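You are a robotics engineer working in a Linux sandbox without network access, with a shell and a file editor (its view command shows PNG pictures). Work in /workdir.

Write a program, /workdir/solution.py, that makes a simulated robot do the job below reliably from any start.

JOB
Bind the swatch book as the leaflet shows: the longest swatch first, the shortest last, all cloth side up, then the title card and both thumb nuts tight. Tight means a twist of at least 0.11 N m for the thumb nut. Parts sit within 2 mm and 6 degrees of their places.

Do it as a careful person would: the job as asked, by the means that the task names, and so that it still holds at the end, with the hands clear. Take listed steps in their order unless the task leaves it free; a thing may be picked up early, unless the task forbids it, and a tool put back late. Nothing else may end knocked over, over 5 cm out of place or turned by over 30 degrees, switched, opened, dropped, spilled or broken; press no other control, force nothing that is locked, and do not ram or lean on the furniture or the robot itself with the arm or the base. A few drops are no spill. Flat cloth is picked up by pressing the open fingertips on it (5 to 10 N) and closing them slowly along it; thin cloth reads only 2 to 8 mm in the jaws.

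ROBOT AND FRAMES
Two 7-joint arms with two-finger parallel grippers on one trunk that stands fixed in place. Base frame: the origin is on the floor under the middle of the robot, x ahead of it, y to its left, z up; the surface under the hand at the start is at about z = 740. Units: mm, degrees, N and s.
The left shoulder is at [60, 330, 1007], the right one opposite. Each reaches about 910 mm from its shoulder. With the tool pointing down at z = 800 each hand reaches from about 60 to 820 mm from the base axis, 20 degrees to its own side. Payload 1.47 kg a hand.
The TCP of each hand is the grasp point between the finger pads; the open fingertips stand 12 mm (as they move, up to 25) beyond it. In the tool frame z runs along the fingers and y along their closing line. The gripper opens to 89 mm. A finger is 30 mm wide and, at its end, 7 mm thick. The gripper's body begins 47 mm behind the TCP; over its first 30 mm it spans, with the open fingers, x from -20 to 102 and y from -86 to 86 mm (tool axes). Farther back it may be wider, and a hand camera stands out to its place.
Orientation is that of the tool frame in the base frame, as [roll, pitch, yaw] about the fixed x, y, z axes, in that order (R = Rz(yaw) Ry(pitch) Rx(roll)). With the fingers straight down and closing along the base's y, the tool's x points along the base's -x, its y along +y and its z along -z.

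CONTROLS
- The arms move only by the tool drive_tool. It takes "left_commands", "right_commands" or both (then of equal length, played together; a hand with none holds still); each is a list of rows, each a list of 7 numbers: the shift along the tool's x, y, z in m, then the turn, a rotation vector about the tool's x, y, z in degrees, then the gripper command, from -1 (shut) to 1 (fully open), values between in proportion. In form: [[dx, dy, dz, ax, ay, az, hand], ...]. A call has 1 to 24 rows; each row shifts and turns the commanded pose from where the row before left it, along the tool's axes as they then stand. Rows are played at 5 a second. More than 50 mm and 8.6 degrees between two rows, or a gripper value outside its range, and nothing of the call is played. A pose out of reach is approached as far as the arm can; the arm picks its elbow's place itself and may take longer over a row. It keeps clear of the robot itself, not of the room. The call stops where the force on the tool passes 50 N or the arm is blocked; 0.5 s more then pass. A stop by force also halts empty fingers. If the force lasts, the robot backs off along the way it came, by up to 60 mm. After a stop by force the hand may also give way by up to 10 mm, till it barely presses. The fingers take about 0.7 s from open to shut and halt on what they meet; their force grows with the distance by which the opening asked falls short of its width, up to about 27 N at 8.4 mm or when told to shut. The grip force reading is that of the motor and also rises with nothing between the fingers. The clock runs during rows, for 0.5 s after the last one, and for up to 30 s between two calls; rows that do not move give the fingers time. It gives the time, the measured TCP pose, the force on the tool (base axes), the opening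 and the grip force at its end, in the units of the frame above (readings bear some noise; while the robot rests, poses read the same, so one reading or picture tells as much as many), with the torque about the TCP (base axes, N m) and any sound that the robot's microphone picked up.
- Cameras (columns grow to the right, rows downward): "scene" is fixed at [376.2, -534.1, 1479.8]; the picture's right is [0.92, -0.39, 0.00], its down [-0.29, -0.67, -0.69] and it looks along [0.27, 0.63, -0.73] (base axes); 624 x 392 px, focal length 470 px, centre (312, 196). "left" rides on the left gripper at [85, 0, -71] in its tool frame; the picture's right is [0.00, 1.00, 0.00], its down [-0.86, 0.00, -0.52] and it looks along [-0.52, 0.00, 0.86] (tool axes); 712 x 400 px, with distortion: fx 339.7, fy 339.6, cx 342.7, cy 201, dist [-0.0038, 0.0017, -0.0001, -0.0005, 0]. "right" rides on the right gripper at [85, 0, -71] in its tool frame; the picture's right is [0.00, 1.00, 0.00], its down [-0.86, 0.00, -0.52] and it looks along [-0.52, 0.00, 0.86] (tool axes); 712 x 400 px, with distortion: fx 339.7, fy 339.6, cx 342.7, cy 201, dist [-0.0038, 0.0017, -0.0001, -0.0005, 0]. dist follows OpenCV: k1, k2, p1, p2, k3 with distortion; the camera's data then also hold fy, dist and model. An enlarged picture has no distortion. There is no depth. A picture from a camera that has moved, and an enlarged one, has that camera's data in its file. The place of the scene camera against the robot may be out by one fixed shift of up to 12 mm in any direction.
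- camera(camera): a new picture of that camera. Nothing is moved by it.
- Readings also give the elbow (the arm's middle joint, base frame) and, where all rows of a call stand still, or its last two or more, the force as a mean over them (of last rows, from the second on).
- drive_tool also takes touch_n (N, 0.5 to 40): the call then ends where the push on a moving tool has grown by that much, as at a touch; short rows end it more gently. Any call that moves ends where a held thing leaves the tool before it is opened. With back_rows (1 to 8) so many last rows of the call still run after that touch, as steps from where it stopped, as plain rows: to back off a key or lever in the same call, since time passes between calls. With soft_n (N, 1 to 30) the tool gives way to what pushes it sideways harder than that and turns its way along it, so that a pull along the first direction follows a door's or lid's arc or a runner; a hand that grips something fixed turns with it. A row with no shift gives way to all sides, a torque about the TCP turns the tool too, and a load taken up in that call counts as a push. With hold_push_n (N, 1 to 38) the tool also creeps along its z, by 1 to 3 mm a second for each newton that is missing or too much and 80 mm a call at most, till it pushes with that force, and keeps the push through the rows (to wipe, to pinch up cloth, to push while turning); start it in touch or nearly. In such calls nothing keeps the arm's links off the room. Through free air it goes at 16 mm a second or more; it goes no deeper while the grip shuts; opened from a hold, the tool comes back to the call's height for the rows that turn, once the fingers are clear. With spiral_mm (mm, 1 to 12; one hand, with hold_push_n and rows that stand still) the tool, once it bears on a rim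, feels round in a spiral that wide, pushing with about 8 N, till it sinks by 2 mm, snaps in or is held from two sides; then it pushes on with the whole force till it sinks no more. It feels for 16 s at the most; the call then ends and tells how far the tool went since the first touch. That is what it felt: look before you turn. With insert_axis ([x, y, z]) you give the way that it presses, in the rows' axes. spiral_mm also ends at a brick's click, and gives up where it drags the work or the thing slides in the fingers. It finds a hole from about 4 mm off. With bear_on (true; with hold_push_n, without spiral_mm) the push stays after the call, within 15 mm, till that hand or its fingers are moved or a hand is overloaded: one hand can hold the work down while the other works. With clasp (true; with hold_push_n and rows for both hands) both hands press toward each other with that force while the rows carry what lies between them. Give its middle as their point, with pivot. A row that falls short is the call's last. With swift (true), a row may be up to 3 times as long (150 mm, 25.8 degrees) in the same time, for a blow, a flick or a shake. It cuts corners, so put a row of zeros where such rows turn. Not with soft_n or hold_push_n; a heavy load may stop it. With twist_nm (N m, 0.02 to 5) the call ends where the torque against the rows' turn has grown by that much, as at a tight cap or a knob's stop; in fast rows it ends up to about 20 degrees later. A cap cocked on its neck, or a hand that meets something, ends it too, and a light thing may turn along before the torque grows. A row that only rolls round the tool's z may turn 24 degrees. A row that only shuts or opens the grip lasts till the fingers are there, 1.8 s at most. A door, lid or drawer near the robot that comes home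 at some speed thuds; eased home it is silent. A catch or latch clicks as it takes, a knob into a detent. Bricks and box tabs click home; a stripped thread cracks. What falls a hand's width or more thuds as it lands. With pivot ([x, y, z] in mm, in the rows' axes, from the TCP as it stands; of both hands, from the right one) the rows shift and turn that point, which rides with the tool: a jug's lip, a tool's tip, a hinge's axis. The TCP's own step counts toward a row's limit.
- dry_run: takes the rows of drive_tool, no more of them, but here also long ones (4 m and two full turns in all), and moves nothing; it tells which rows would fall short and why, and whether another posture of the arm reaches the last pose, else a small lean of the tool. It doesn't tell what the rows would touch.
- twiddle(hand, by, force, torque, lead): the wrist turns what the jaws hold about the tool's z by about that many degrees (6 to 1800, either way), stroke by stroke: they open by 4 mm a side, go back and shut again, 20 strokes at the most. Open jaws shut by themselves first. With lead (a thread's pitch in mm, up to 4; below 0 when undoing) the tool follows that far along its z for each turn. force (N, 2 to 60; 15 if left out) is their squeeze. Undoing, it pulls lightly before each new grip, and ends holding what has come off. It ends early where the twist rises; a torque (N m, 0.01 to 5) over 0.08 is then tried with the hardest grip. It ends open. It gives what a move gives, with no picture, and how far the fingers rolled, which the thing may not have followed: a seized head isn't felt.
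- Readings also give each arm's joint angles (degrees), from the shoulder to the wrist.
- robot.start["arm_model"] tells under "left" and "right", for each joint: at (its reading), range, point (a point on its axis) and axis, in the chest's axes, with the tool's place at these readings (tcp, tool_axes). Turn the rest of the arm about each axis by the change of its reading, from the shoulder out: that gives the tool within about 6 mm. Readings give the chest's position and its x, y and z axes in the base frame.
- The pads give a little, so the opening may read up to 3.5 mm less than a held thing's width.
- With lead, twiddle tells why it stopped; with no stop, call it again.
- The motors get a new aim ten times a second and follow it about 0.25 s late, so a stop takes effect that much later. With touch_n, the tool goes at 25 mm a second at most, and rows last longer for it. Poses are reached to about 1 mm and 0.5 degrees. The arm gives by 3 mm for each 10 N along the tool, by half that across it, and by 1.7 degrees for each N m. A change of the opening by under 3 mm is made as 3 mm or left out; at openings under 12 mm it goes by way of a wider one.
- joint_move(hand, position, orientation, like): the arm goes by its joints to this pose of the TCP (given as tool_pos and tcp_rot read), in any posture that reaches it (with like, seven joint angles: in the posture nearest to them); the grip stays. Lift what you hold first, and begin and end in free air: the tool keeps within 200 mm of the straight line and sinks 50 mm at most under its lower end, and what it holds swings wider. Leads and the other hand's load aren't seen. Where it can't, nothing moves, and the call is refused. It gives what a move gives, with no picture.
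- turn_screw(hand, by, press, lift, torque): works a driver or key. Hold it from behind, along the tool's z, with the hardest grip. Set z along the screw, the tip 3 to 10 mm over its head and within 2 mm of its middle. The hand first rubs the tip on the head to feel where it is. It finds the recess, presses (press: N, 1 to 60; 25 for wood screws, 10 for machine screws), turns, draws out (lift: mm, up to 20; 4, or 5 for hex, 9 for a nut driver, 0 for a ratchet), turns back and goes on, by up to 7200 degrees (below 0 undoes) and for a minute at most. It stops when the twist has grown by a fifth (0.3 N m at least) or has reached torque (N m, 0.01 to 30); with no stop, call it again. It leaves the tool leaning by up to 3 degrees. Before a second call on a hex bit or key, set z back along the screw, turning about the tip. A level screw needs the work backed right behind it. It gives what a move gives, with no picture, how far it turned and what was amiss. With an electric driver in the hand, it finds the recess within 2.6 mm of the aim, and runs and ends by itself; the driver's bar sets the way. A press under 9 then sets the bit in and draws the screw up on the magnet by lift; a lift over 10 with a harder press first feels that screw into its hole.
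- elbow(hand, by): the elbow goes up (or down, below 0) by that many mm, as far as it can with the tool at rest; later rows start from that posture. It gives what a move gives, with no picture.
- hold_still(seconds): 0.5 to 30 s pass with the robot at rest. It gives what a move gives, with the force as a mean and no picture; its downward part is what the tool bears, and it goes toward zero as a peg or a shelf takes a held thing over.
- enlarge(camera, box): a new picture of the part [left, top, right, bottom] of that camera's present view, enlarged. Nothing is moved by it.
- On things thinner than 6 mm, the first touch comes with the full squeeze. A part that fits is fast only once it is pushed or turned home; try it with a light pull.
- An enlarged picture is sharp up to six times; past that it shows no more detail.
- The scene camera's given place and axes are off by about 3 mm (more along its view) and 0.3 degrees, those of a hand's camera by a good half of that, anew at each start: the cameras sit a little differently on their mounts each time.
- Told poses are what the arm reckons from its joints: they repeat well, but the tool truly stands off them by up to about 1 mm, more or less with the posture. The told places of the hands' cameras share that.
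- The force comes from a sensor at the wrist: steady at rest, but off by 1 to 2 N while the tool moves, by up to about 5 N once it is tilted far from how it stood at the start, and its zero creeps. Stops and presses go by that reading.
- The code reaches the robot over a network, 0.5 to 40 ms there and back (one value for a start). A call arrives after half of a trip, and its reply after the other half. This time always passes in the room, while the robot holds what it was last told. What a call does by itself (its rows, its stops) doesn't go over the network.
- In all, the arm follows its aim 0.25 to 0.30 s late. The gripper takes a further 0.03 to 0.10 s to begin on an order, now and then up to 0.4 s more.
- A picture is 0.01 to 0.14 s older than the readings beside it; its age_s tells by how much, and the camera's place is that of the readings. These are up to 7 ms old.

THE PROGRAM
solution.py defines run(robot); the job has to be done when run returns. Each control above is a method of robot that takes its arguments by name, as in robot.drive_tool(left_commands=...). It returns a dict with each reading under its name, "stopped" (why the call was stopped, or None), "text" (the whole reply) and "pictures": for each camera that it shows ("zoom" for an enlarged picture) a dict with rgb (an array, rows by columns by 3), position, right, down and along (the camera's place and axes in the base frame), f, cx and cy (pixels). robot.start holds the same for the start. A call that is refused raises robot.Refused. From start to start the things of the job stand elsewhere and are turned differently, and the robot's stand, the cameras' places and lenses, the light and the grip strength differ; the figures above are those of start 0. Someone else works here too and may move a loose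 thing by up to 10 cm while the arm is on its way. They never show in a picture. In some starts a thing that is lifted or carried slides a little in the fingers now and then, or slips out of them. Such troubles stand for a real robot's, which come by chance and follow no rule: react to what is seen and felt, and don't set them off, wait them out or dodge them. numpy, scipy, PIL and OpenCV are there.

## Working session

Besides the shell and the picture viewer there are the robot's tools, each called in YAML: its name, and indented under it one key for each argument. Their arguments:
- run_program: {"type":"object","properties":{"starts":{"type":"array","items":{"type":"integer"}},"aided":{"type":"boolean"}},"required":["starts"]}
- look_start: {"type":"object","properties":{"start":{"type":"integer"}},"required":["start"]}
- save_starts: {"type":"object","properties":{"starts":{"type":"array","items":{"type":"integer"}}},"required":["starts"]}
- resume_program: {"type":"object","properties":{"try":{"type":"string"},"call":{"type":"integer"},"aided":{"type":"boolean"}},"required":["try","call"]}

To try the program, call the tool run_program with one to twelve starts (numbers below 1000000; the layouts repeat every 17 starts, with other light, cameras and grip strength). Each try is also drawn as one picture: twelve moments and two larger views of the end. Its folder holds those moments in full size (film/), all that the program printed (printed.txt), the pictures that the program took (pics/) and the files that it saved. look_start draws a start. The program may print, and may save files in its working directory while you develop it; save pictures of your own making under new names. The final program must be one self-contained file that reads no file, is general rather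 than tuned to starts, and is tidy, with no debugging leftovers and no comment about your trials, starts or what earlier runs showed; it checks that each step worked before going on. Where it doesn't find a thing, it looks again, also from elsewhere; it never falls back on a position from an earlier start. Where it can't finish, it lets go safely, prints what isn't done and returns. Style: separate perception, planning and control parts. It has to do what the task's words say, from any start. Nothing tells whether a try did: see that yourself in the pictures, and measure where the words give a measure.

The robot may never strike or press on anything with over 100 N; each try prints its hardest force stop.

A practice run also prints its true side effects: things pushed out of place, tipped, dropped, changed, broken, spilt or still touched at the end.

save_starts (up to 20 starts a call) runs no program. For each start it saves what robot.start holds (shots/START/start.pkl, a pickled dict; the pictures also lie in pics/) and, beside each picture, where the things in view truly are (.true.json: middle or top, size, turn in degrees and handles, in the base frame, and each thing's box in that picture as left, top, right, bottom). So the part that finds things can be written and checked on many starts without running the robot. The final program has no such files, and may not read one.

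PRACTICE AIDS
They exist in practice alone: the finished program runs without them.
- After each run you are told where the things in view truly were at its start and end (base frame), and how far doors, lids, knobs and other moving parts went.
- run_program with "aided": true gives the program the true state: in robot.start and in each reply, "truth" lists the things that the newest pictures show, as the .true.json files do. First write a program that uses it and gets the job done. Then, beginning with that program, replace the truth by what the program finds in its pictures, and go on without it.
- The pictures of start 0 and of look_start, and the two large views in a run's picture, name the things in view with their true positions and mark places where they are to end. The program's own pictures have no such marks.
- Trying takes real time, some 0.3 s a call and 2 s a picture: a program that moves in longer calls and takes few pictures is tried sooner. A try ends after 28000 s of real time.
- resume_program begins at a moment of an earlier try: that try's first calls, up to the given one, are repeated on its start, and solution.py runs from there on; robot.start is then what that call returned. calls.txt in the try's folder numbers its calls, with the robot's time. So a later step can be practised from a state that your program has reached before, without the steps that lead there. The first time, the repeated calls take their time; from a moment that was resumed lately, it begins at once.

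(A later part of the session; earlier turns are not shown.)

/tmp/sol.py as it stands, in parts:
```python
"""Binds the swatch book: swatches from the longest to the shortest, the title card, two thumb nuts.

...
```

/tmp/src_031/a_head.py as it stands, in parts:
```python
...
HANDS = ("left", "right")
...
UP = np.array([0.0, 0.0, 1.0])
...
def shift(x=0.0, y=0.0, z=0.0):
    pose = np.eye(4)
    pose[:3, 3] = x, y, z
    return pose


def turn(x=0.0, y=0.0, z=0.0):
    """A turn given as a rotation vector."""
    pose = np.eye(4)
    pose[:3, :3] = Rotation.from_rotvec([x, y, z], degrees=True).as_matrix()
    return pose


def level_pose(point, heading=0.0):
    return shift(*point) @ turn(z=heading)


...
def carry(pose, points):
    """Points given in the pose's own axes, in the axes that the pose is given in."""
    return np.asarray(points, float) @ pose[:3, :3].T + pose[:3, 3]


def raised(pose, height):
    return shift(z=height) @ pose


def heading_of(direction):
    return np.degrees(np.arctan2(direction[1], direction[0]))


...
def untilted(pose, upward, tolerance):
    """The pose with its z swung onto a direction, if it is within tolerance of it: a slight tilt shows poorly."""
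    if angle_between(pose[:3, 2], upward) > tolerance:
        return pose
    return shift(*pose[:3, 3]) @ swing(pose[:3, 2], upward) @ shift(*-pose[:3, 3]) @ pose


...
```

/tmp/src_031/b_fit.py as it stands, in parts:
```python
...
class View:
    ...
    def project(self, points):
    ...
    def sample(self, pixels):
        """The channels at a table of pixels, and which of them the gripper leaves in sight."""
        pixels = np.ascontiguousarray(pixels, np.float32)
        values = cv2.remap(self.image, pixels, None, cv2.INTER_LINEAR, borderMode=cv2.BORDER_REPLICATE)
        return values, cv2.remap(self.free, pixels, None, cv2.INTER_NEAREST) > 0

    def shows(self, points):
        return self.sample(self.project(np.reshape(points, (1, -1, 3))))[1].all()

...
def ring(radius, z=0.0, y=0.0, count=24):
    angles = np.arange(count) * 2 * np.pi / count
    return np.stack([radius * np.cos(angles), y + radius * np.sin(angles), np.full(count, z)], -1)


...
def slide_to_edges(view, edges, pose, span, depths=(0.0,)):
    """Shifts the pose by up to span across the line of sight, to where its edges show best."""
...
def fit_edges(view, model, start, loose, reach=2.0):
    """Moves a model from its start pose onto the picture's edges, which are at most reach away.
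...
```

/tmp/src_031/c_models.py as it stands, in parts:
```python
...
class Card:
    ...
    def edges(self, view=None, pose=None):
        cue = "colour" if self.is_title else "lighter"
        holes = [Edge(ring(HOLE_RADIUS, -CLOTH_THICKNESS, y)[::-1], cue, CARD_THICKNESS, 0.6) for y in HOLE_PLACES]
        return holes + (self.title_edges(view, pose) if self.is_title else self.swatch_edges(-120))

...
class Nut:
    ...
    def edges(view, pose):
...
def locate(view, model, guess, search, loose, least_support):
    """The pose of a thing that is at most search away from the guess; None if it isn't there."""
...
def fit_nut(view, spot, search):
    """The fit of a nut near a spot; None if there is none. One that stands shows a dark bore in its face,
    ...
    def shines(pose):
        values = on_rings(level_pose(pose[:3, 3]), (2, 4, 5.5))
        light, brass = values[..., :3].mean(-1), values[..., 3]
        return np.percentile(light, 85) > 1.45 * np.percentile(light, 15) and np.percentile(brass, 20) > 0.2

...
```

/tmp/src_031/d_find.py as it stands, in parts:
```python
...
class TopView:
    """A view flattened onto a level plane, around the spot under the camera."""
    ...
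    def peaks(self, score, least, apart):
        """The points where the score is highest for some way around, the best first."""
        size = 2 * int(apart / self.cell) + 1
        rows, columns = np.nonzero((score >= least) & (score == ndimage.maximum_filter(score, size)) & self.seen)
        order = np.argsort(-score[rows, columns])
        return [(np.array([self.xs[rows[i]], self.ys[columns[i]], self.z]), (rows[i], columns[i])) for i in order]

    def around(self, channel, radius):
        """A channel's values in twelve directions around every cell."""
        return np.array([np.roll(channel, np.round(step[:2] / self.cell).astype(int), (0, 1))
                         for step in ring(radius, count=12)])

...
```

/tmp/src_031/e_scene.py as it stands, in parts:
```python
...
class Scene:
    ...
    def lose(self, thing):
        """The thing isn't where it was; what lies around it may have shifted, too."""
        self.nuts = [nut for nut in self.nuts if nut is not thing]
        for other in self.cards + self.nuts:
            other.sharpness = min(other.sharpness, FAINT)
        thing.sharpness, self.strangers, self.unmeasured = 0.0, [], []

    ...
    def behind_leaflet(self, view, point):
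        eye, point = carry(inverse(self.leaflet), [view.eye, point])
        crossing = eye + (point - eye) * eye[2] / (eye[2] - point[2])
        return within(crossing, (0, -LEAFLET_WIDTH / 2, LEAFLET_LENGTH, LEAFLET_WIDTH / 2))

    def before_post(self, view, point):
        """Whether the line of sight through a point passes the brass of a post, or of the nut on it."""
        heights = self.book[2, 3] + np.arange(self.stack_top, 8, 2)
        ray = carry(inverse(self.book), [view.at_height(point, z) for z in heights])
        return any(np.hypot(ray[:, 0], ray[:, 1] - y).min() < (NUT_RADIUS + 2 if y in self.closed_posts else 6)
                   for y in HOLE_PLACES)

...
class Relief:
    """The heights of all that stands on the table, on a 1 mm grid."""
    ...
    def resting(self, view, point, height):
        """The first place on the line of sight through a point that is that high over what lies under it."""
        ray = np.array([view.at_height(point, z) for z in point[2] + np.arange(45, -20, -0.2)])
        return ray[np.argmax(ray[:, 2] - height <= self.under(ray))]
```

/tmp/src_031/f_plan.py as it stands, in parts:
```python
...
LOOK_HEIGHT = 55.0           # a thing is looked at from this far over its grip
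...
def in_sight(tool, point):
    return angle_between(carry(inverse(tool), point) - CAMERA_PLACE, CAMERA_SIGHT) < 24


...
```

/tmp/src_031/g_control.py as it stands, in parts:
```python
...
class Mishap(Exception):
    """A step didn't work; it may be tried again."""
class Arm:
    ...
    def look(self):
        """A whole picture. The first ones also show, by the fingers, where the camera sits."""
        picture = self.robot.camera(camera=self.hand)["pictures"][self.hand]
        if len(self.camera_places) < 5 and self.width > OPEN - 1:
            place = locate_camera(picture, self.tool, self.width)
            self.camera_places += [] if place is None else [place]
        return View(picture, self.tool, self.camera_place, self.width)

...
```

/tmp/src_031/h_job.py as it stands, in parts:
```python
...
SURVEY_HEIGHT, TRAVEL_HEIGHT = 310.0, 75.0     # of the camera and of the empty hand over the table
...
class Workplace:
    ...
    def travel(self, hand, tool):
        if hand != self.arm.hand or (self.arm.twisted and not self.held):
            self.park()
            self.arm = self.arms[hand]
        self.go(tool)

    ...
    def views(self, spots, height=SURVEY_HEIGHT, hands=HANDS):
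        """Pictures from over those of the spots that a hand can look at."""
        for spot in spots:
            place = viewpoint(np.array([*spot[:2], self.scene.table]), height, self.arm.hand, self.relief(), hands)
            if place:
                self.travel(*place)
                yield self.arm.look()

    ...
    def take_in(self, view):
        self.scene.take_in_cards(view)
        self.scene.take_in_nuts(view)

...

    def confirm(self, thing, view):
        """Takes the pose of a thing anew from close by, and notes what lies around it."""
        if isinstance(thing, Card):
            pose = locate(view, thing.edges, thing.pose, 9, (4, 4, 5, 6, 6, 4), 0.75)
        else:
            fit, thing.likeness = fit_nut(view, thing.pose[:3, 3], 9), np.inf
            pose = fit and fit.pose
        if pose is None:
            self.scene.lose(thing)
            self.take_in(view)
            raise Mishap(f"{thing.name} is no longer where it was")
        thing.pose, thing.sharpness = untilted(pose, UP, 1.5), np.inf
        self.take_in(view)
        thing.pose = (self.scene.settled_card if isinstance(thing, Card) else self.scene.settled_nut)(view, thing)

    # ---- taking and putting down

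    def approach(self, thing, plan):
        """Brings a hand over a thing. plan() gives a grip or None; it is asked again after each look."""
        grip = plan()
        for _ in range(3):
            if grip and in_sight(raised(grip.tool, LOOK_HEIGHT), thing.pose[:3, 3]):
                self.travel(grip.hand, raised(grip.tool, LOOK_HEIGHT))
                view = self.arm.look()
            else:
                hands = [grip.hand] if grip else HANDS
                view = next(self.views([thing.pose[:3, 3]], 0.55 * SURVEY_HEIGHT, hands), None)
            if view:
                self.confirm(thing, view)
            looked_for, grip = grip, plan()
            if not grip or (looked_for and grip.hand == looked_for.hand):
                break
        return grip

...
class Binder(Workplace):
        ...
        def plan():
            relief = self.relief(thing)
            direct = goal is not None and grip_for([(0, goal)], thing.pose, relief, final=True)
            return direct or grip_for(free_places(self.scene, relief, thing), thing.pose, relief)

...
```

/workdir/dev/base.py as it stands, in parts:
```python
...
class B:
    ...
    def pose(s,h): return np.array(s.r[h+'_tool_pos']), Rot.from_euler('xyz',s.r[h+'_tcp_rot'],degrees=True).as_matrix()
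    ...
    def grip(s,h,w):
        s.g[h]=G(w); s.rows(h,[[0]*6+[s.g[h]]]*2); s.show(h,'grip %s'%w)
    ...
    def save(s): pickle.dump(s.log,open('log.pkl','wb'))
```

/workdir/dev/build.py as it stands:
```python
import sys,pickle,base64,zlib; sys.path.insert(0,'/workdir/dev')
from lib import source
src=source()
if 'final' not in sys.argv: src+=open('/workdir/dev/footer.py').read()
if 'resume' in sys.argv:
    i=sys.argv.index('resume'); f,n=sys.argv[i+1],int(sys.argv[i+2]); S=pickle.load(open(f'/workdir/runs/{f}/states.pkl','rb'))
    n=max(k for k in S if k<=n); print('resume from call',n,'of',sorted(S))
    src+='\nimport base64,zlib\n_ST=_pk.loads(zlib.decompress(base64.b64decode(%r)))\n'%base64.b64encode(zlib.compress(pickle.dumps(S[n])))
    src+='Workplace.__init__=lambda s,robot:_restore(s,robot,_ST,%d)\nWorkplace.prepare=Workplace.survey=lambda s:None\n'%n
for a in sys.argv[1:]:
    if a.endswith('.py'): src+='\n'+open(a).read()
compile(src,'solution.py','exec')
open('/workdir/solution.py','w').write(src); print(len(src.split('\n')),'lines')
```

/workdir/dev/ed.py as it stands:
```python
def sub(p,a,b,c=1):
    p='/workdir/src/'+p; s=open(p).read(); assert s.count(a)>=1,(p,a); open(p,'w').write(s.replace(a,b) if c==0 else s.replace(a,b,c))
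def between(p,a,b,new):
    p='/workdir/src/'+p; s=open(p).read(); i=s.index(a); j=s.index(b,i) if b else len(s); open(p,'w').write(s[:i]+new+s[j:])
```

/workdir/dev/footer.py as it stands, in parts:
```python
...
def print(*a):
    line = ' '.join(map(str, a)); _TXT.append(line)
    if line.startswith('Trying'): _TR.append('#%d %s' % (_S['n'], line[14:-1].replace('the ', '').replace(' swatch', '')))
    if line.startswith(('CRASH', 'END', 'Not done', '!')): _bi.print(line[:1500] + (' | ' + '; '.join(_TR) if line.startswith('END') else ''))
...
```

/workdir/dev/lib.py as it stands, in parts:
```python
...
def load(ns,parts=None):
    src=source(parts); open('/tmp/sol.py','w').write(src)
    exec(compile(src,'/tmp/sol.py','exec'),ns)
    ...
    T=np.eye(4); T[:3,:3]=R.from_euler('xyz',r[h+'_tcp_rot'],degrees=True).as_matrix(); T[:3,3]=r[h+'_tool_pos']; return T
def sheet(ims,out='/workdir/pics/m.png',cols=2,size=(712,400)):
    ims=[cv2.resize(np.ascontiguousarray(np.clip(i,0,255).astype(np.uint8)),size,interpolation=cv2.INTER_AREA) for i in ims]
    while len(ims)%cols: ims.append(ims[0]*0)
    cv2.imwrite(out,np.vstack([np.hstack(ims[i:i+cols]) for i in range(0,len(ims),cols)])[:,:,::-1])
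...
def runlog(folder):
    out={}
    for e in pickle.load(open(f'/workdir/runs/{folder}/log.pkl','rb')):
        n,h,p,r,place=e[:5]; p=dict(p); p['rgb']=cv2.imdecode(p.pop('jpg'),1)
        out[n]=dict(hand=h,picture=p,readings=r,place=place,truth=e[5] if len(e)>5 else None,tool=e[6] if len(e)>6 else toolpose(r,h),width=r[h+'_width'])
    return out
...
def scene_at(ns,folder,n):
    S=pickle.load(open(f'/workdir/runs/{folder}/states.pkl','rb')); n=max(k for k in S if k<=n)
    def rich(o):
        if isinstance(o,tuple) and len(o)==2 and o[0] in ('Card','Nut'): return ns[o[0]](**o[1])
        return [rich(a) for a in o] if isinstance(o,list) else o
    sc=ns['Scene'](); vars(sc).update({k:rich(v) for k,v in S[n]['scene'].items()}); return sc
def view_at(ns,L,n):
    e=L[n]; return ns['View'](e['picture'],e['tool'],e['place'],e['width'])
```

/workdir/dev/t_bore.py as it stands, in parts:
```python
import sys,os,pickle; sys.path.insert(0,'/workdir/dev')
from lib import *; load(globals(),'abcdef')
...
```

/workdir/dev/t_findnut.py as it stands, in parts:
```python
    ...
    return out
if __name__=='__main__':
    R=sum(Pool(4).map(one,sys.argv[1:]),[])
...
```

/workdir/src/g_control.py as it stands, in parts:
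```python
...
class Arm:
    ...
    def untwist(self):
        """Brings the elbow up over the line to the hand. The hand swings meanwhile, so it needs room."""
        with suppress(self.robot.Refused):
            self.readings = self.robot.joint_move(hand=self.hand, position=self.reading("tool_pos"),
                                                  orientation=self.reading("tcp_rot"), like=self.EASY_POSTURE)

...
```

View /workdir/runs/032_start109/film.png

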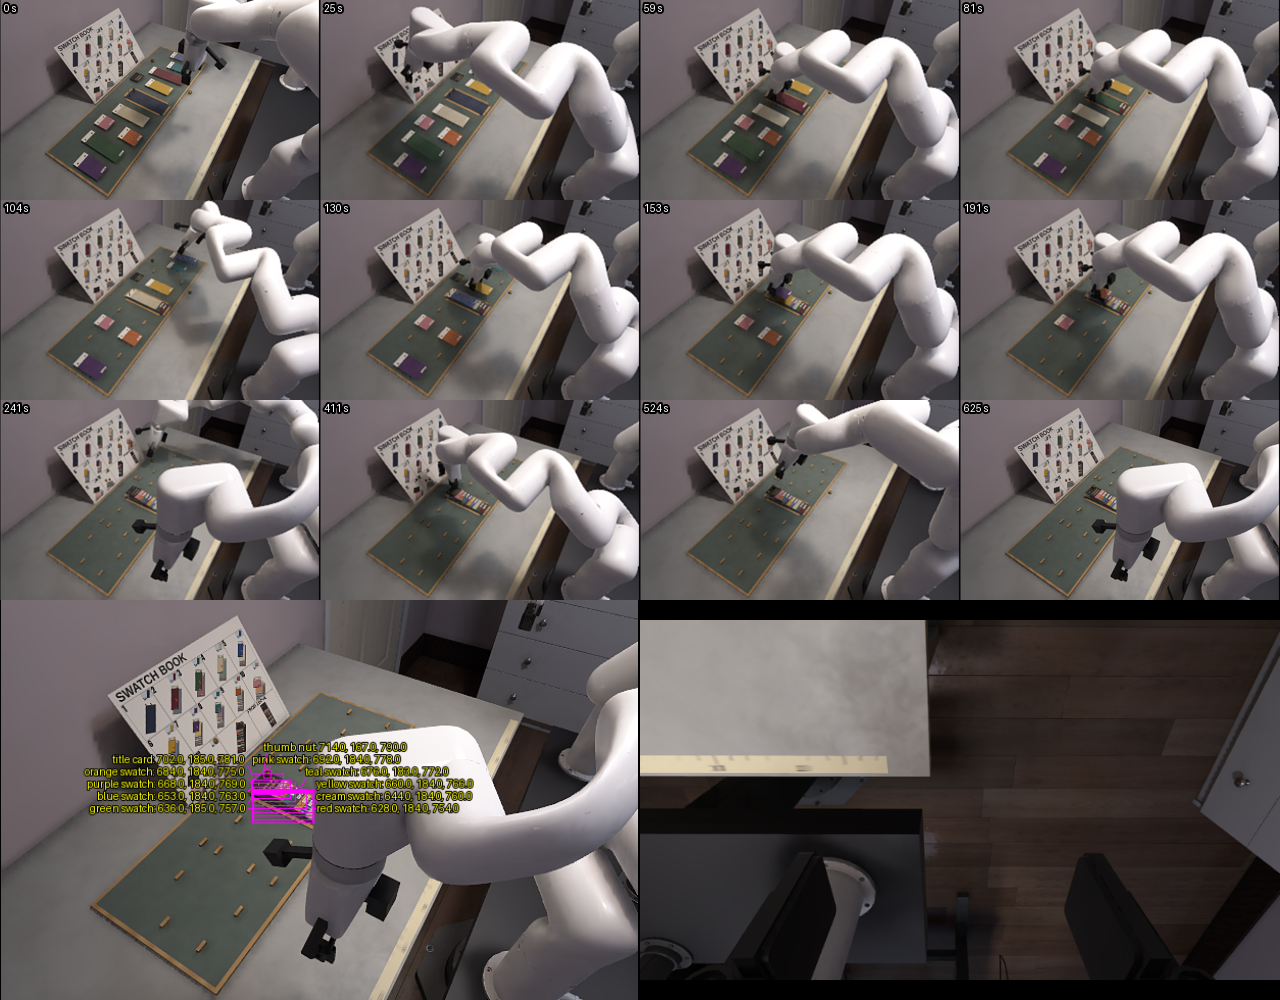

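```bash
cd /workdir && python - <<'E'
import json,glob,numpy as np,cv2,os
from PIL import Image
fs=sorted(glob.glob('runs/032_start109/pics/*.png'))
P=np.array([480,20,748.]); out=[]
for f in fs:
    n=int(os.path.basename(f)[:3]); j=json.load(open(f[:-4]+'.json'))
    if 'scene' in f or 'position' not in j: continue
    d=P-np.array(j['position']); l=np.array([j['right'],j['down'],j['along']])@d
    if l[2]<=0: continue
    u,v=l[0]/l[2]*j['f']+j['cx'],l[1]/l[2]*j['f']+j['cy']
    im=np.array(Image.open(f).convert('RGB'))
    if 0<u<im.shape[1] and 0<v<im.shape[0]: out.append((os.path.basename(f),round(np.linalg.norm(d)),round(u),round(v),im,j['f']/l[2]))
print([o[:4] for o in out]); print(json.load(open(fs[-1][:-4]+'.json')))
tiles=[]
for name,d,u,v,im,s in out[:24]:
    r=int(22*s); c=cv2.resize(cv2.getRectSubPix(im,(2*r,2*r),(float(u),float(v))),(220,220),interpolation=cv2.INTER_CUBIC)
    cv2.putText(c,f'{name[:5]} {d}',(3,16),0,0.55,(255,0,0),2); tiles.append(c)
while len(tiles)%6: tiles.append(np.zeros_like(tiles[0]))
Image.fromarray(np.vstack([np.hstack(tiles[i:i+6]) for i in range(0,len(tiles),6)])).save('pics/m.png')
E
```

```text
[('000_left.png', 375, 199, 151), ('000_right.png', 438, 546, 156), ('010_left.png', 402, 514, 342), ('015_left.png', 406, 508, 354), ('024_left.png', 392, 217, 356), ('027_left.png', 310, 411, 336), ('029_left.png', 423, 668, 370), ('221_left.png', 306, 217, 370), ('242_left.png', 172, 343, 219), ('244_left.png', 396, 509, 336), ('246_left.png', 301, 345, 169), ('248_left.png', 168, 344, 173), ('252_left.png', 172, 341, 215), ('254_left.png', 394, 511, 336), ('256_left.png', 303, 343, 171), ('259_left.png', 172, 341, 218), ('264_right.png', 172, 342, 218), ('267_right.png', 372, 525, 352), ('269_right.png', 303, 343, 171), ('273_left.png',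 173, 343, 216), ('276_left.png', 395, 511, 337), ('278_left.png', 304, 344, 168), ('281_left.png', 172, 341, 220), ('284_left.png', 395, 511, 337), ('286_left.png', 304, 343, 170), ('288_left.png', 172, 340, 219), ('291_left.png', 396, 509, 337), ('293_left.png', 303, 345, 170), ('296_left.png', 172, 341, 218), ('299_left.png', 395, 511, 336), ('301_left.png', 304, 344, 170), ('304_left.png', 171, 338, 218), ('307_left.png', 395, 512, 336), ('309_left.png', 303, 344, 171), ('312_left.png', 171, 342, 220), ('314_left.png', 396, 510, 336), ('316_left.png', 302, 344, 171), ('319_left.png', 171, 339, 218), ('322_left.png', 395, 510, 335), ('324_left.png', 303, 344, 172), ('328_left.png', 171, 340, 214), ('331_left.png', 395, 511, 336), ('333_left.png', 304, 343, 169), ('337_left.png', 171, 341, 218)]
{'position': [384.6, 11.7, 889.2], 'right': [-0.0952, 0.9955, 0.0], 'down': [0.8511, 0.0814, 0.5185], 'along': [0.5162, 0.0494, -0.8551], 'f': 339.7, 'cx': 342.7, 'cy': 201.0, 'fy': 339.6, 'dist': [-0.0038, 0.0017, -0.0001, -0.0005, 0], 'model': 'radial', 'age_s': 0.069}
```

View /workdir/pics/m.png

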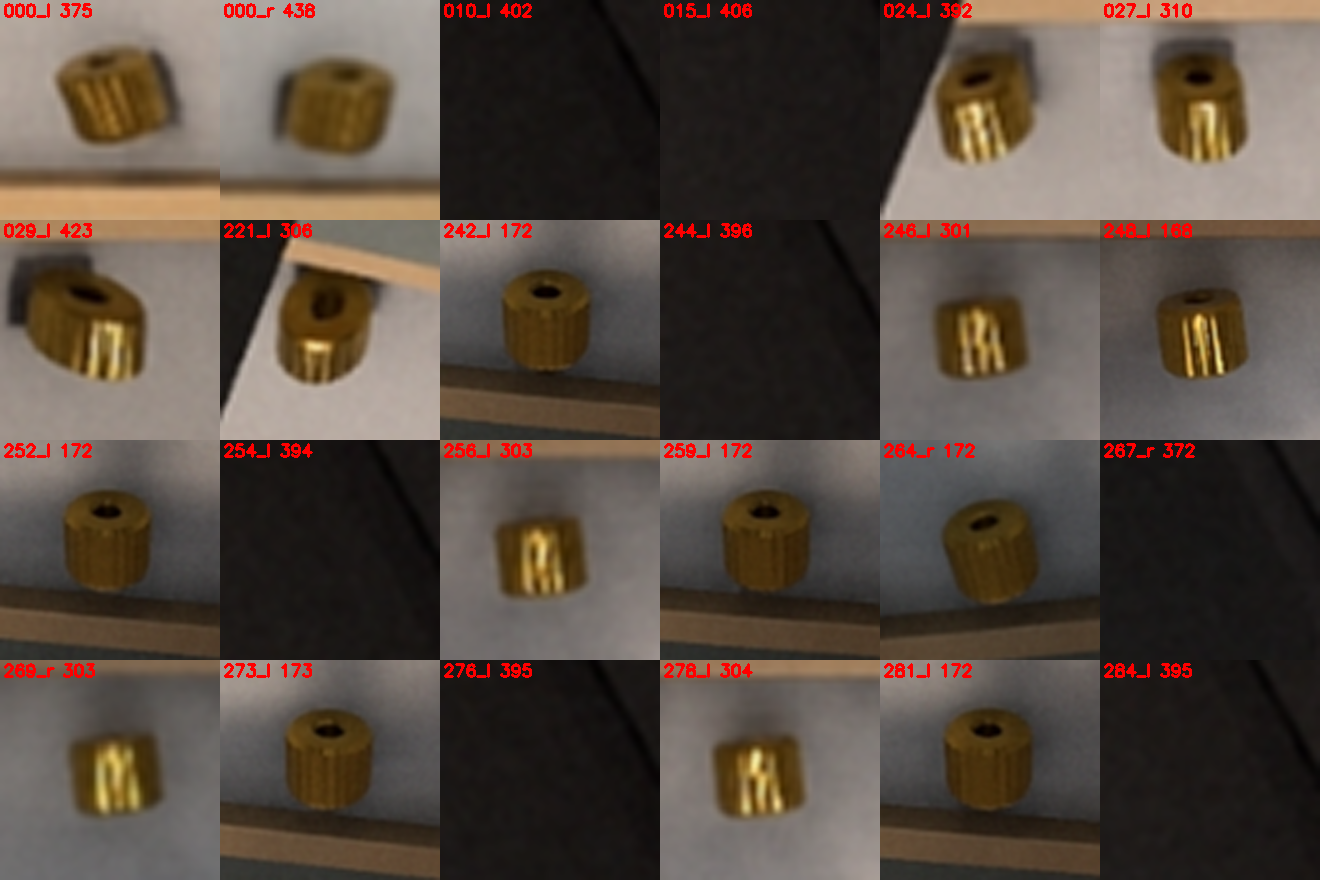

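```bash
cd /workdir && cat dev/lib.py && cat > dev/finalpics.py <<'E'
import json,numpy as np
from PIL import Image
def pic_view(G,path,opening=88.8):
    j=json.load(open(path[:-4]+'.json')); j['rgb']=np.array(Image.open(path).convert('RGB'))
    A=np.array([j['right'],j['down'],j['along']]); C=np.array([[0,1,0],[-0.855,0,-0.5185],[-0.5185,0,0.855]])
    tool=np.eye(4); tool[:3,:3]=A.T@C; tool[:3,3]=np.array(j['position'])-tool[:3,:3]@[85,0,-71]
    return G['View'](j,tool,np.array([85,0,-71.]),opening)
E
python - <<'E'
import sys; sys.path.insert(0,'/workdir/dev')
from lib import *; load(globals(),'abcdef')
from finalpics import *
for n in ('027_left','242_left','246_left','248_left','252_left','264_right','269_right'):
    v=pic_view(globals(),f'/workdir/runs/032_start109/pics/{n}.png'); spot=np.array([480,20,748.5])
    def fit_as(posture, loose):
        guess = shift(*spot) @ posture
        return fit_edges(v, Nut.edges, slide_to_edges(v, Nut.edges(v, guess), guess, 9), loose)
    st=fit_as(np.eye(4),(3,3,1,1,1,1))
    fits=[fit_as(turn(z=h)@turn(y=90),(1,3,3,12,1,1)) for h in range(0,180,20)]
    b=max(fits,key=lambda f:f.support)
    vals=v.sample(v.project(carry(level_pose(b.pose[:3,3]),[ring(r) for r in (2,4,5.5)])))[0]
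    l=vals[...,:3].mean(-1)
    print(n,'standing %.2f'%st.support,'lying %.2f'%b.support,b.pose[:3,3].round(1),round(heading_of(b.pose[:3,2])),'shine %.2f brass %.2f'%(np.percentile(l,85)/np.percentile(l,15),np.percentile(vals[...,3],20)),fit_nut(v,spot,9) is not None)
E
```

```text
import glob, pickle, sys, json
import numpy as np, cv2
def source(parts=None):
    return ''.join(open(f).read().rstrip('\n')+'\n\n\n' for f in sorted(glob.glob('/workdir/src/*.py')) if parts is None or f.split('/')[-1][0] in parts).rstrip('\n')+'\n'
def load(ns,parts=None):
    src=source(parts); open('/tmp/sol.py','w').write(src)
    exec(compile(src,'/tmp/sol.py','exec'),ns)
def toolpose(r,h):
    from scipy.spatial.transform import Rotation as R
    T=np.eye(4); T[:3,:3]=R.from_euler('xyz',r[h+'_tcp_rot'],degrees=True).as_matrix(); T[:3,3]=r[h+'_tool_pos']; return T
def sheet(ims,out='/workdir/pics/m.png',cols=2,size=(712,400)):
    ims=[cv2.resize(np.ascontiguousarray(np.clip(i,0,255).astype(np.uint8)),size,interpolation=cv2.INTER_AREA) for i in ims]
    while len(ims)%cols: ims.append(ims[0]*0)
    cv2.imwrite(out,np.vstack([np.hstack(ims[i:i+cols]) for i in range(0,len(ims),cols)])[:,:,::-1])
def dots(im,px,col=(255,0,0),r=1):
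    for p in np.reshape(px,(-1,2)):
        if np.all(np.abs(p)<5000): cv2.circle(im,(int(p[0]*8),int(p[1]*8)),int(r*8),col,-1,cv2.LINE_AA,3)
np.set_printoptions(precision=2,suppress=True,linewidth=200)
def runlog(folder):
    out={}
    for e in pickle.load(open(f'/workdir/runs/{folder}/log.pkl','rb')):
        n,h,p,r,place=e[:5]; p=dict(p); p['rgb']=cv2.imdecode(p.pop('jpg'),1)
        out[n]=dict(hand=h,picture=p,readings=r,place=place,truth=e[5] if len(e)>5 else None,tool=e[6] if len(e)>6 else toolpose(r,h),width=r[h+'_width'])
    return out
def overlay(view,edges_poses,k=1,crop=None):
    im=np.ascontiguousarray(np.clip(view.image[...,:3]*1.3,0,255).astype(np.uint8))
    im=cv2.resize(im,None,fx=k,fy=k,interpolation=cv2.INTER_CUBIC)
    cols=[(255,0,0),(0,255,0),(0,255,255),(255,0,255)]
    for i,(edges,pose) in enumerate(edges_poses):
        for e in edges: dots(im,(view.project(e.points@pose[:3,:3].T+pose[:3,3])+0.5)*k-0.5,cols[i%4],1)
    return im
def scene_at(ns,folder,n):
    S=pickle.load(open(f'/workdir/runs/{folder}/states.pkl','rb')); n=max(k for k in S if k<=n)
    def rich(o):
        if isinstance(o,tuple) and len(o)==2 and o[0] in ('Card','Nut'): return ns[o[0]](**o[1])
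        return [rich(a) for a in o] if isinstance(o,list) else o
    sc=ns['Scene'](); vars(sc).update({k:rich(v) for k,v in S[n]['scene'].items()}); return sc
def view_at(ns,L,n):
    e=L[n]; return ns['View'](e['picture'],e['tool'],e['place'],e['width'])
027_left standing 0.62 lying 0.78 [480.8  22.2 748.3] 8 shine 2.40 brass 0.40 True
242_left standing 0.58 lying 0.83 [478.   19.3 747.1] 6 shine 1.32 brass 0.50 False
246_left standing 0.50 lying 0.96 [478.9  21.7 748.7] 5 shine 2.43 brass 0.40 True
248_left standing 0.43 lying 1.00 [479.5  21.6 748.4] 7 shine 2.75 brass 0.41 True
252_left standing 0.62 lying 0.83 [478.1  19.2 747.5] 7 shine 1.34 brass 0.49 False
264_right standing 0.57 lying 0.72 [479.3  20.6 748.8] 5 shine 1.29 brass 0.50 False
269_right standing 0.48 lying 0.83 [479.   19.1 748.7] 8 shine 2.09 brass 0.41 True
```

```bash
cd /workdir && cat > dev/t_shine.py <<'E'
import sys,os,pickle; sys.path.insert(0,'/workdir/dev')
from lib import *; load(globals(),'abcdef')
from multiprocessing import Pool
def one(f):
    out=[]
    try: L=runlog(f)
    except Exception: return out
    for n,e in L.items():
        if 'dist' not in e['picture'] or not e['truth'] or n<18 or e['width']<80: continue
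        try: sc=scene_at(globals(),f,max(n,30))
        except Exception: continue
        v=view_at(globals(),L,n); T=[t for t in e['truth'] if t['name']=='thumb nut']
        relief=Relief(sc,sc.nuts,with_posts=False)
        top = TopView(v, 756., 1.5)
        brass = ndimage.gaussian_filter(top.image[..., 3], 2.0)
        sur = np.sort(top.around(brass, 17), axis=0)[8]
        for point,_ in top.peaks(brass - np.maximum(sur, 0), 0.27, 12)[:12]:
            spot=relief.resting(v,point,7)
            if sc.behind_leaflet(v,spot) or sc.before_post(v,spot): continue
            near=min(T,key=lambda t:np.linalg.norm(spot[:2]-t['centre'][:2]),default=None)
            d=np.linalg.norm(spot[:2]-near['centre'][:2]) if near else 99
            kind='phantom' if d>20 else 'lying' if d<12 and 45<near['tilt']<135 else None
            if not kind: continue
            def fit_as(posture, loose):
                guess = shift(*spot) @ posture
                return fit_edges(v, Nut.edges, slide_to_edges(v, Nut.edges(v, guess), guess, 6), loose)
            b=max((fit_as(turn(z=h)@turn(y=90),(1,3,3,12,1,1)) for h in range(0,180,20)),key=lambda f:f.support)
            if not v.shows(carry(b.pose,ring(8.5))): continue
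            vals=v.sample(v.project(carry(level_pose(b.pose[:3,3]),[ring(r) for r in (2,4,5.5)])))[0]; l=vals[...,:3].mean(-1)
            out.append((kind,f,n,round(float(b.support),2),round(float(np.percentile(l,85)/np.percentile(l,15)),2),round(float(np.percentile(vals[...,3],20)),2),round(np.linalg.norm(v.eye-spot)),spot.round().tolist()))
    return out
if __name__=='__main__':
    runs=[os.path.basename(d) for d in sorted(glob.glob('/workdir/runs/02[568]*')) if os.path.exists(d+'/states.pkl')]
    R=sum(Pool(4).map(one,runs,1),[]); pickle.dump(R,open('/tmp/shine.pkl','wb')); print(len(R))
E
timeout 560 python dev/t_shine.py && python - <<'E'
import pickle,numpy as np
R=pickle.load(open('/tmp/shine.pkl','rb'))
for k in ('lying','phantom'):
    A=np.array([r[3:6] for r in R if r[0]==k and r[3]>0.5 and r[5]>0.2]); print(k,sum(r[0]==k for r in R),len(A))
    for lo,hi in ((0,1.1),(1.1,1.2),(1.2,1.3),(1.3,1.45),(1.45,99)):
        s=A[(A[:,1]>=lo)&(A[:,1]<hi),0]; print('  shine',lo,hi,len(s),np.sort(s)[::-1][:10])
E
```

```text
433
lying 65 65
  shine 0 1.1 0 []
  shine 1.1 1.2 0 []
  shine 1.2 1.3 0 []
  shine 1.3 1.45 1 [0.77]
  shine 1.45 99 64 [0.96 0.96 0.94 0.92 0.92 0.9  0.9  0.9  0.88 0.88]
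phantom 368 209
  shine 0 1.1 143 [0.85 0.85 0.83 0.83 0.81 0.81 0.81 0.81 0.81 0.81]
  shine 1.1 1.2 58 [0.83 0.83 0.83 0.81 0.79 0.79 0.79 0.79 0.79 0.77]
  shine 1.2 1.3 1 [0.67]
  shine 1.3 1.45 1 [0.56]
  shine 1.45 99 6 [0.63 0.57 0.53 0.53 0.53 0.51]
```

```bash
cd /workdir && python - <<'E'
import sys; sys.path.insert(0,'/workdir/dev')
from ed import *
sub('c_models.py','> 1.45 * np.percentile(light, 15)','> 1.24 * np.percentile(light, 15)')
between('h_job.py','    def confirm(self, thing, view):','    # ---- taking and putting down','''    def close_views(self, thing, grip):
        """Pictures of a thing from close by: from over the grip, if it is in sight there, then from elsewhere."""
        if grip and in_sight(raised(grip.tool, LOOK_HEIGHT), thing.pose[:3, 3]):
            self.travel(grip.hand, raised(grip.tool, LOOK_HEIGHT))
            yield self.arm.look()
        yield from self.views([thing.pose[:3, 3]], 0.55 * SURVEY_HEIGHT, [grip.hand] if grip else HANDS)

    def confirm(self, thing, views):
        """Takes the pose of a thing anew from the first view that shows it, and notes what lies around it."""
        view = None
        for view in views:
            if isinstance(thing, Card):
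                pose = locate(view, thing.edges, thing.pose, 9, (4, 4, 5, 6, 6, 4), 0.75)
            else:
                fit, thing.likeness = fit_nut(view, thing.pose[:3, 3], 9), np.inf
                pose = fit and fit.pose
            if pose is not None:
                thing.pose, thing.sharpness = untilted(pose, UP, 1.5), np.inf
                self.take_in(view)
                settled = self.scene.settled_card if isinstance(thing, Card) else self.scene.settled_nut
                thing.pose = settled(view, thing)
                return
        if view:
            self.scene.lose(thing)
            self.take_in(view)
            raise Mishap(f"{thing.name} is no longer where it was")

''')
between('h_job.py','            if grip and in_sight(raised(grip.tool, LOOK_HEIGHT), thing.pose[:3, 3]):\n                self.travel','            looked_for, grip = grip, plan()','''            self.confirm(thing, self.close_views(thing, grip))
''')
E
sed -n '/def close_views/,/def slide/p' src/h_job.py; python dev/build.py
```

```text
    def close_views(self, thing, grip):
        """Pictures of a thing from close by: from over the grip, if it is in sight there, then from elsewhere."""
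        if grip and in_sight(raised(grip.tool, LOOK_HEIGHT), thing.pose[:3, 3]):
            self.travel(grip.hand, raised(grip.tool, LOOK_HEIGHT))
            yield self.arm.look()
        yield from self.views([thing.pose[:3, 3]], 0.55 * SURVEY_HEIGHT, [grip.hand] if grip else HANDS)

    def confirm(self, thing, views):
        """Takes the pose of a thing anew from the first view that shows it, and notes what lies around it."""
        view = None
        for view in views:
            if isinstance(thing, Card):
                pose = locate(view, thing.edges, thing.pose, 9, (4, 4, 5, 6, 6, 4), 0.75)
            else:
                fit, thing.likeness = fit_nut(view, thing.pose[:3, 3], 9), np.inf
                pose = fit and fit.pose
            if pose is not None:
                thing.pose, thing.sharpness = untilted(pose, UP, 1.5), np.inf
                self.take_in(view)
                settled = self.scene.settled_card if isinstance(thing, Card) else self.scene.settled_nut
                thing.pose = settled(view, thing)
                return
        if view:
            self.scene.lose(thing)
            self.take_in(view)
            raise Mishap(f"{thing.name} is no longer where it was")

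    # ---- taking and putting down

    def approach(self, thing, plan):
        """Brings a hand over a thing. plan() gives a grip or None; it is asked again after each look."""
        grip = plan()
        for _ in range(3):
            self.confirm(thing, self.close_views(thing, grip))
            looked_for, grip = grip, plan()
            if not grip or (looked_for and grip.hand == looked_for.hand):
                break
        return grip

    def slide(self, thing, slide):
2094 lines
```

run_program:
  starts: [109,7,24]
  aided: true

```text
start 109: the program ran to its end; ended at 635 s after 250 calls; force stops 0; side effects: none; picture: runs/033_start109/film.png
truly, at the start (base frame, mm): red swatch middle [634.0, -18.0, 758.0], turned -88.0 degrees; green swatch middle [642.0, 476.0, 758.0], turned -91.0 degrees; cream swatch middle [640.0, 294.0, 758.0], turned -89.0 degrees; blue swatch middle [628.0, -197.0, 758.0], turned -88.0 degrees; yellow swatch middle [626.0, 75.0, 758.0], turned -91.0 degrees; purple swatch middle [624.0, 564.0, 758.0], turned -89.0 degrees; teal swatch middle [622.0, -107.0, 758.0], turned -88.0 degrees; orange swatch middle [575.0, 385.0, 758.0], turned -91.0 degrees; pink swatch middle [713.0, 384.0, 758.0], turned -89.0 degrees; title card middle [762.0, 74.0, 758.0], turned -90.0 degrees; thumb nut middle [480.0, 20.0, 748.0], turned 96.0 degrees; thumb nut middle [769.0, -86.0, 756.0], turned 36.0 degrees; book back middle [628.0, 184.0, 770.0], turned -90.0 degrees; swatch work board middle [659.0, 184.0, 748.0], turned -90.0 degrees
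truly, at the end (base frame, mm): red swatch middle [629.0, 185.0, 754.0], turned -90.0 degrees; green swatch middle [637.0, 185.0, 757.0], turned -90.0 degrees; cream swatch middle [645.0, 185.0, 760.0], turned -90.0 degrees; blue swatch middle [653.0, 184.0, 763.0], turned -90.0 degrees; yellow swatch middle [661.0, 185.0, 766.0], turned -90.0 degrees; purple swatch middle [669.0, 184.0, 769.0], turned -90.0 degrees; teal swatch middle [676.0, 185.0, 772.0], turned -89.0 degrees; orange swatch middle [685.0, 185.0, 775.0], turned -89.0 degrees; pink swatch middle [692.0, 185.0, 778.0], turned -90.0 degrees; title card middle [702.0, 185.0, 781.0], turned -90.0 degrees; thumb nut middle [713.0, 203.0, 790.0], turned -60.0 degrees; thumb nut middle [714.0, 167.0, 790.0], turned 2.0 degrees
END 250 calls |

start 7: the program ran to its end; ended at 651 s after 259 calls; force stops 0; side effects: none; picture: runs/033_start7/film.png
truly, at the start (base frame, mm): red swatch middle [634.0, -18.0, 758.0], turned -88.0 degrees; green swatch middle [642.0, 476.0, 758.0], turned -91.0 degrees; cream swatch middle [640.0, 294.0, 758.0], turned -89.0 degrees; blue swatch middle [628.0, -197.0, 758.0], turned -88.0 degrees; yellow swatch middle [626.0, 75.0, 758.0], turned -91.0 degrees; purple swatch middle [624.0, 564.0, 758.0], turned -89.0 degrees; teal swatch middle [622.0, -107.0, 758.0], turned -88.0 degrees; orange swatch middle [575.0, 385.0, 758.0], turned -91.0 degrees; pink swatch middle [713.0, 384.0, 758.0], turned -89.0 degrees; title card middle [762.0, 74.0, 758.0], turned -90.0 degrees; thumb nut middle [480.0, 20.0, 748.0], turned 96.0 degrees; thumb nut middle [769.0, -86.0, 756.0], turned 36.0 degrees; book back middle [628.0, 184.0, 770.0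], turned -90.0 degrees; swatch work board middle [659.0, 184.0, 748.0], turned -90.0 degrees
truly, at the end (base frame, mm): red swatch middle [629.0, 183.0, 754.0], turned -89.0 degrees; green swatch middle [637.0, 185.0, 757.0], turned -90.0 degrees; teal swatch middle [676.0, 183.0, 772.0], turned -89.0 degrees; orange swatch middle [685.0, 184.0, 775.0], turned -90.0 degrees; pink swatch middle [692.0, 184.0, 778.0], turned -90.0 degrees; title card middle [702.0, 184.0, 781.0], turned -90.0 degrees; thumb nut middle [714.0, 202.0, 790.0], turned -65.0 degrees; thumb nut middle [714.0, 166.0, 790.0], turned -8.0 degrees
END 259 calls |

start 24: the program ran to its end; ended at 618 s after 244 calls; force stops 0; side effects: none; picture: runs/033_start24/film.png
truly, at the start (base frame, mm): red swatch middle [634.0, -18.0, 758.0], turned -88.0 degrees; green swatch middle [642.0, 476.0, 758.0], turned -91.0 degrees; cream swatch middle [640.0, 294.0, 758.0], turned -89.0 degrees; blue swatch middle [628.0, -197.0, 758.0], turned -88.0 degrees; yellow swatch middle [626.0, 75.0, 758.0], turned -91.0 degrees; purple swatch middle [624.0, 564.0, 758.0], turned -89.0 degrees; teal swatch middle [622.0, -107.0, 758.0], turned -88.0 degrees; orange swatch middle [575.0, 385.0, 758.0], turned -91.0 degrees; pink swatch middle [713.0, 384.0, 758.0], turned -89.0 degrees; title card middle [762.0, 74.0, 758.0], turned -90.0 degrees; thumb nut middle [480.0, 20.0, 748.0], turned 96.0 degrees; thumb nut middle [769.0, -86.0, 756.0], turned 36.0 degrees; book back middle [628.0, 184.0, 770.0], turned -90.0 degrees; swatch work board middle [659.0, 184.0, 748.0], turned -90.0 degrees
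truly, at the end (base frame, mm): red swatch middle [628.0, 185.0, 754.0], turned -90.0 degrees; green swatch middle [637.0, 184.0, 757.0], turned -90.0 degrees; cream swatch middle [644.0, 183.0, 760.0], turned -89.0 degrees; blue swatch middle [652.0, 183.0, 763.0], turned -89.0 degrees; yellow swatch middle [660.0, 184.0, 766.0], turned -90.0 degrees; purple swatch middle [668.0, 185.0, 769.0], turned -90.0 degrees; teal swatch middle [676.0, 184.0, 772.0], turned -90.0 degrees; orange swatch middle [684.0, 184.0, 775.0], turned -89.0 degrees; pink swatch middle [692.0, 185.0, 778.0], turned -90.0 degrees; title card middle [701.0, 184.0, 781.0], turned -90.0 degrees; thumb nut middle [713.0, 203.0, 790.0], turned -61.0 degrees; thumb nut middle [714.0, 167.0, 790.0], turned -87.0 degrees
END 244 calls |
```

```bash
cd /workdir && rm -rf /tmp/src_033 && cp -r src /tmp/src_033 && python dev/build.py final && awk 'length>120{print FILENAME": "FNR}' solution.py; grep -n -i "open(\|pickle\|truth\|TODO\|start [0-9]\|debug" solution.py; md5sum solution.py
```

```text
1975 lines
87f1345af8c5c77bbba903ccdf8255df  solution.py
```

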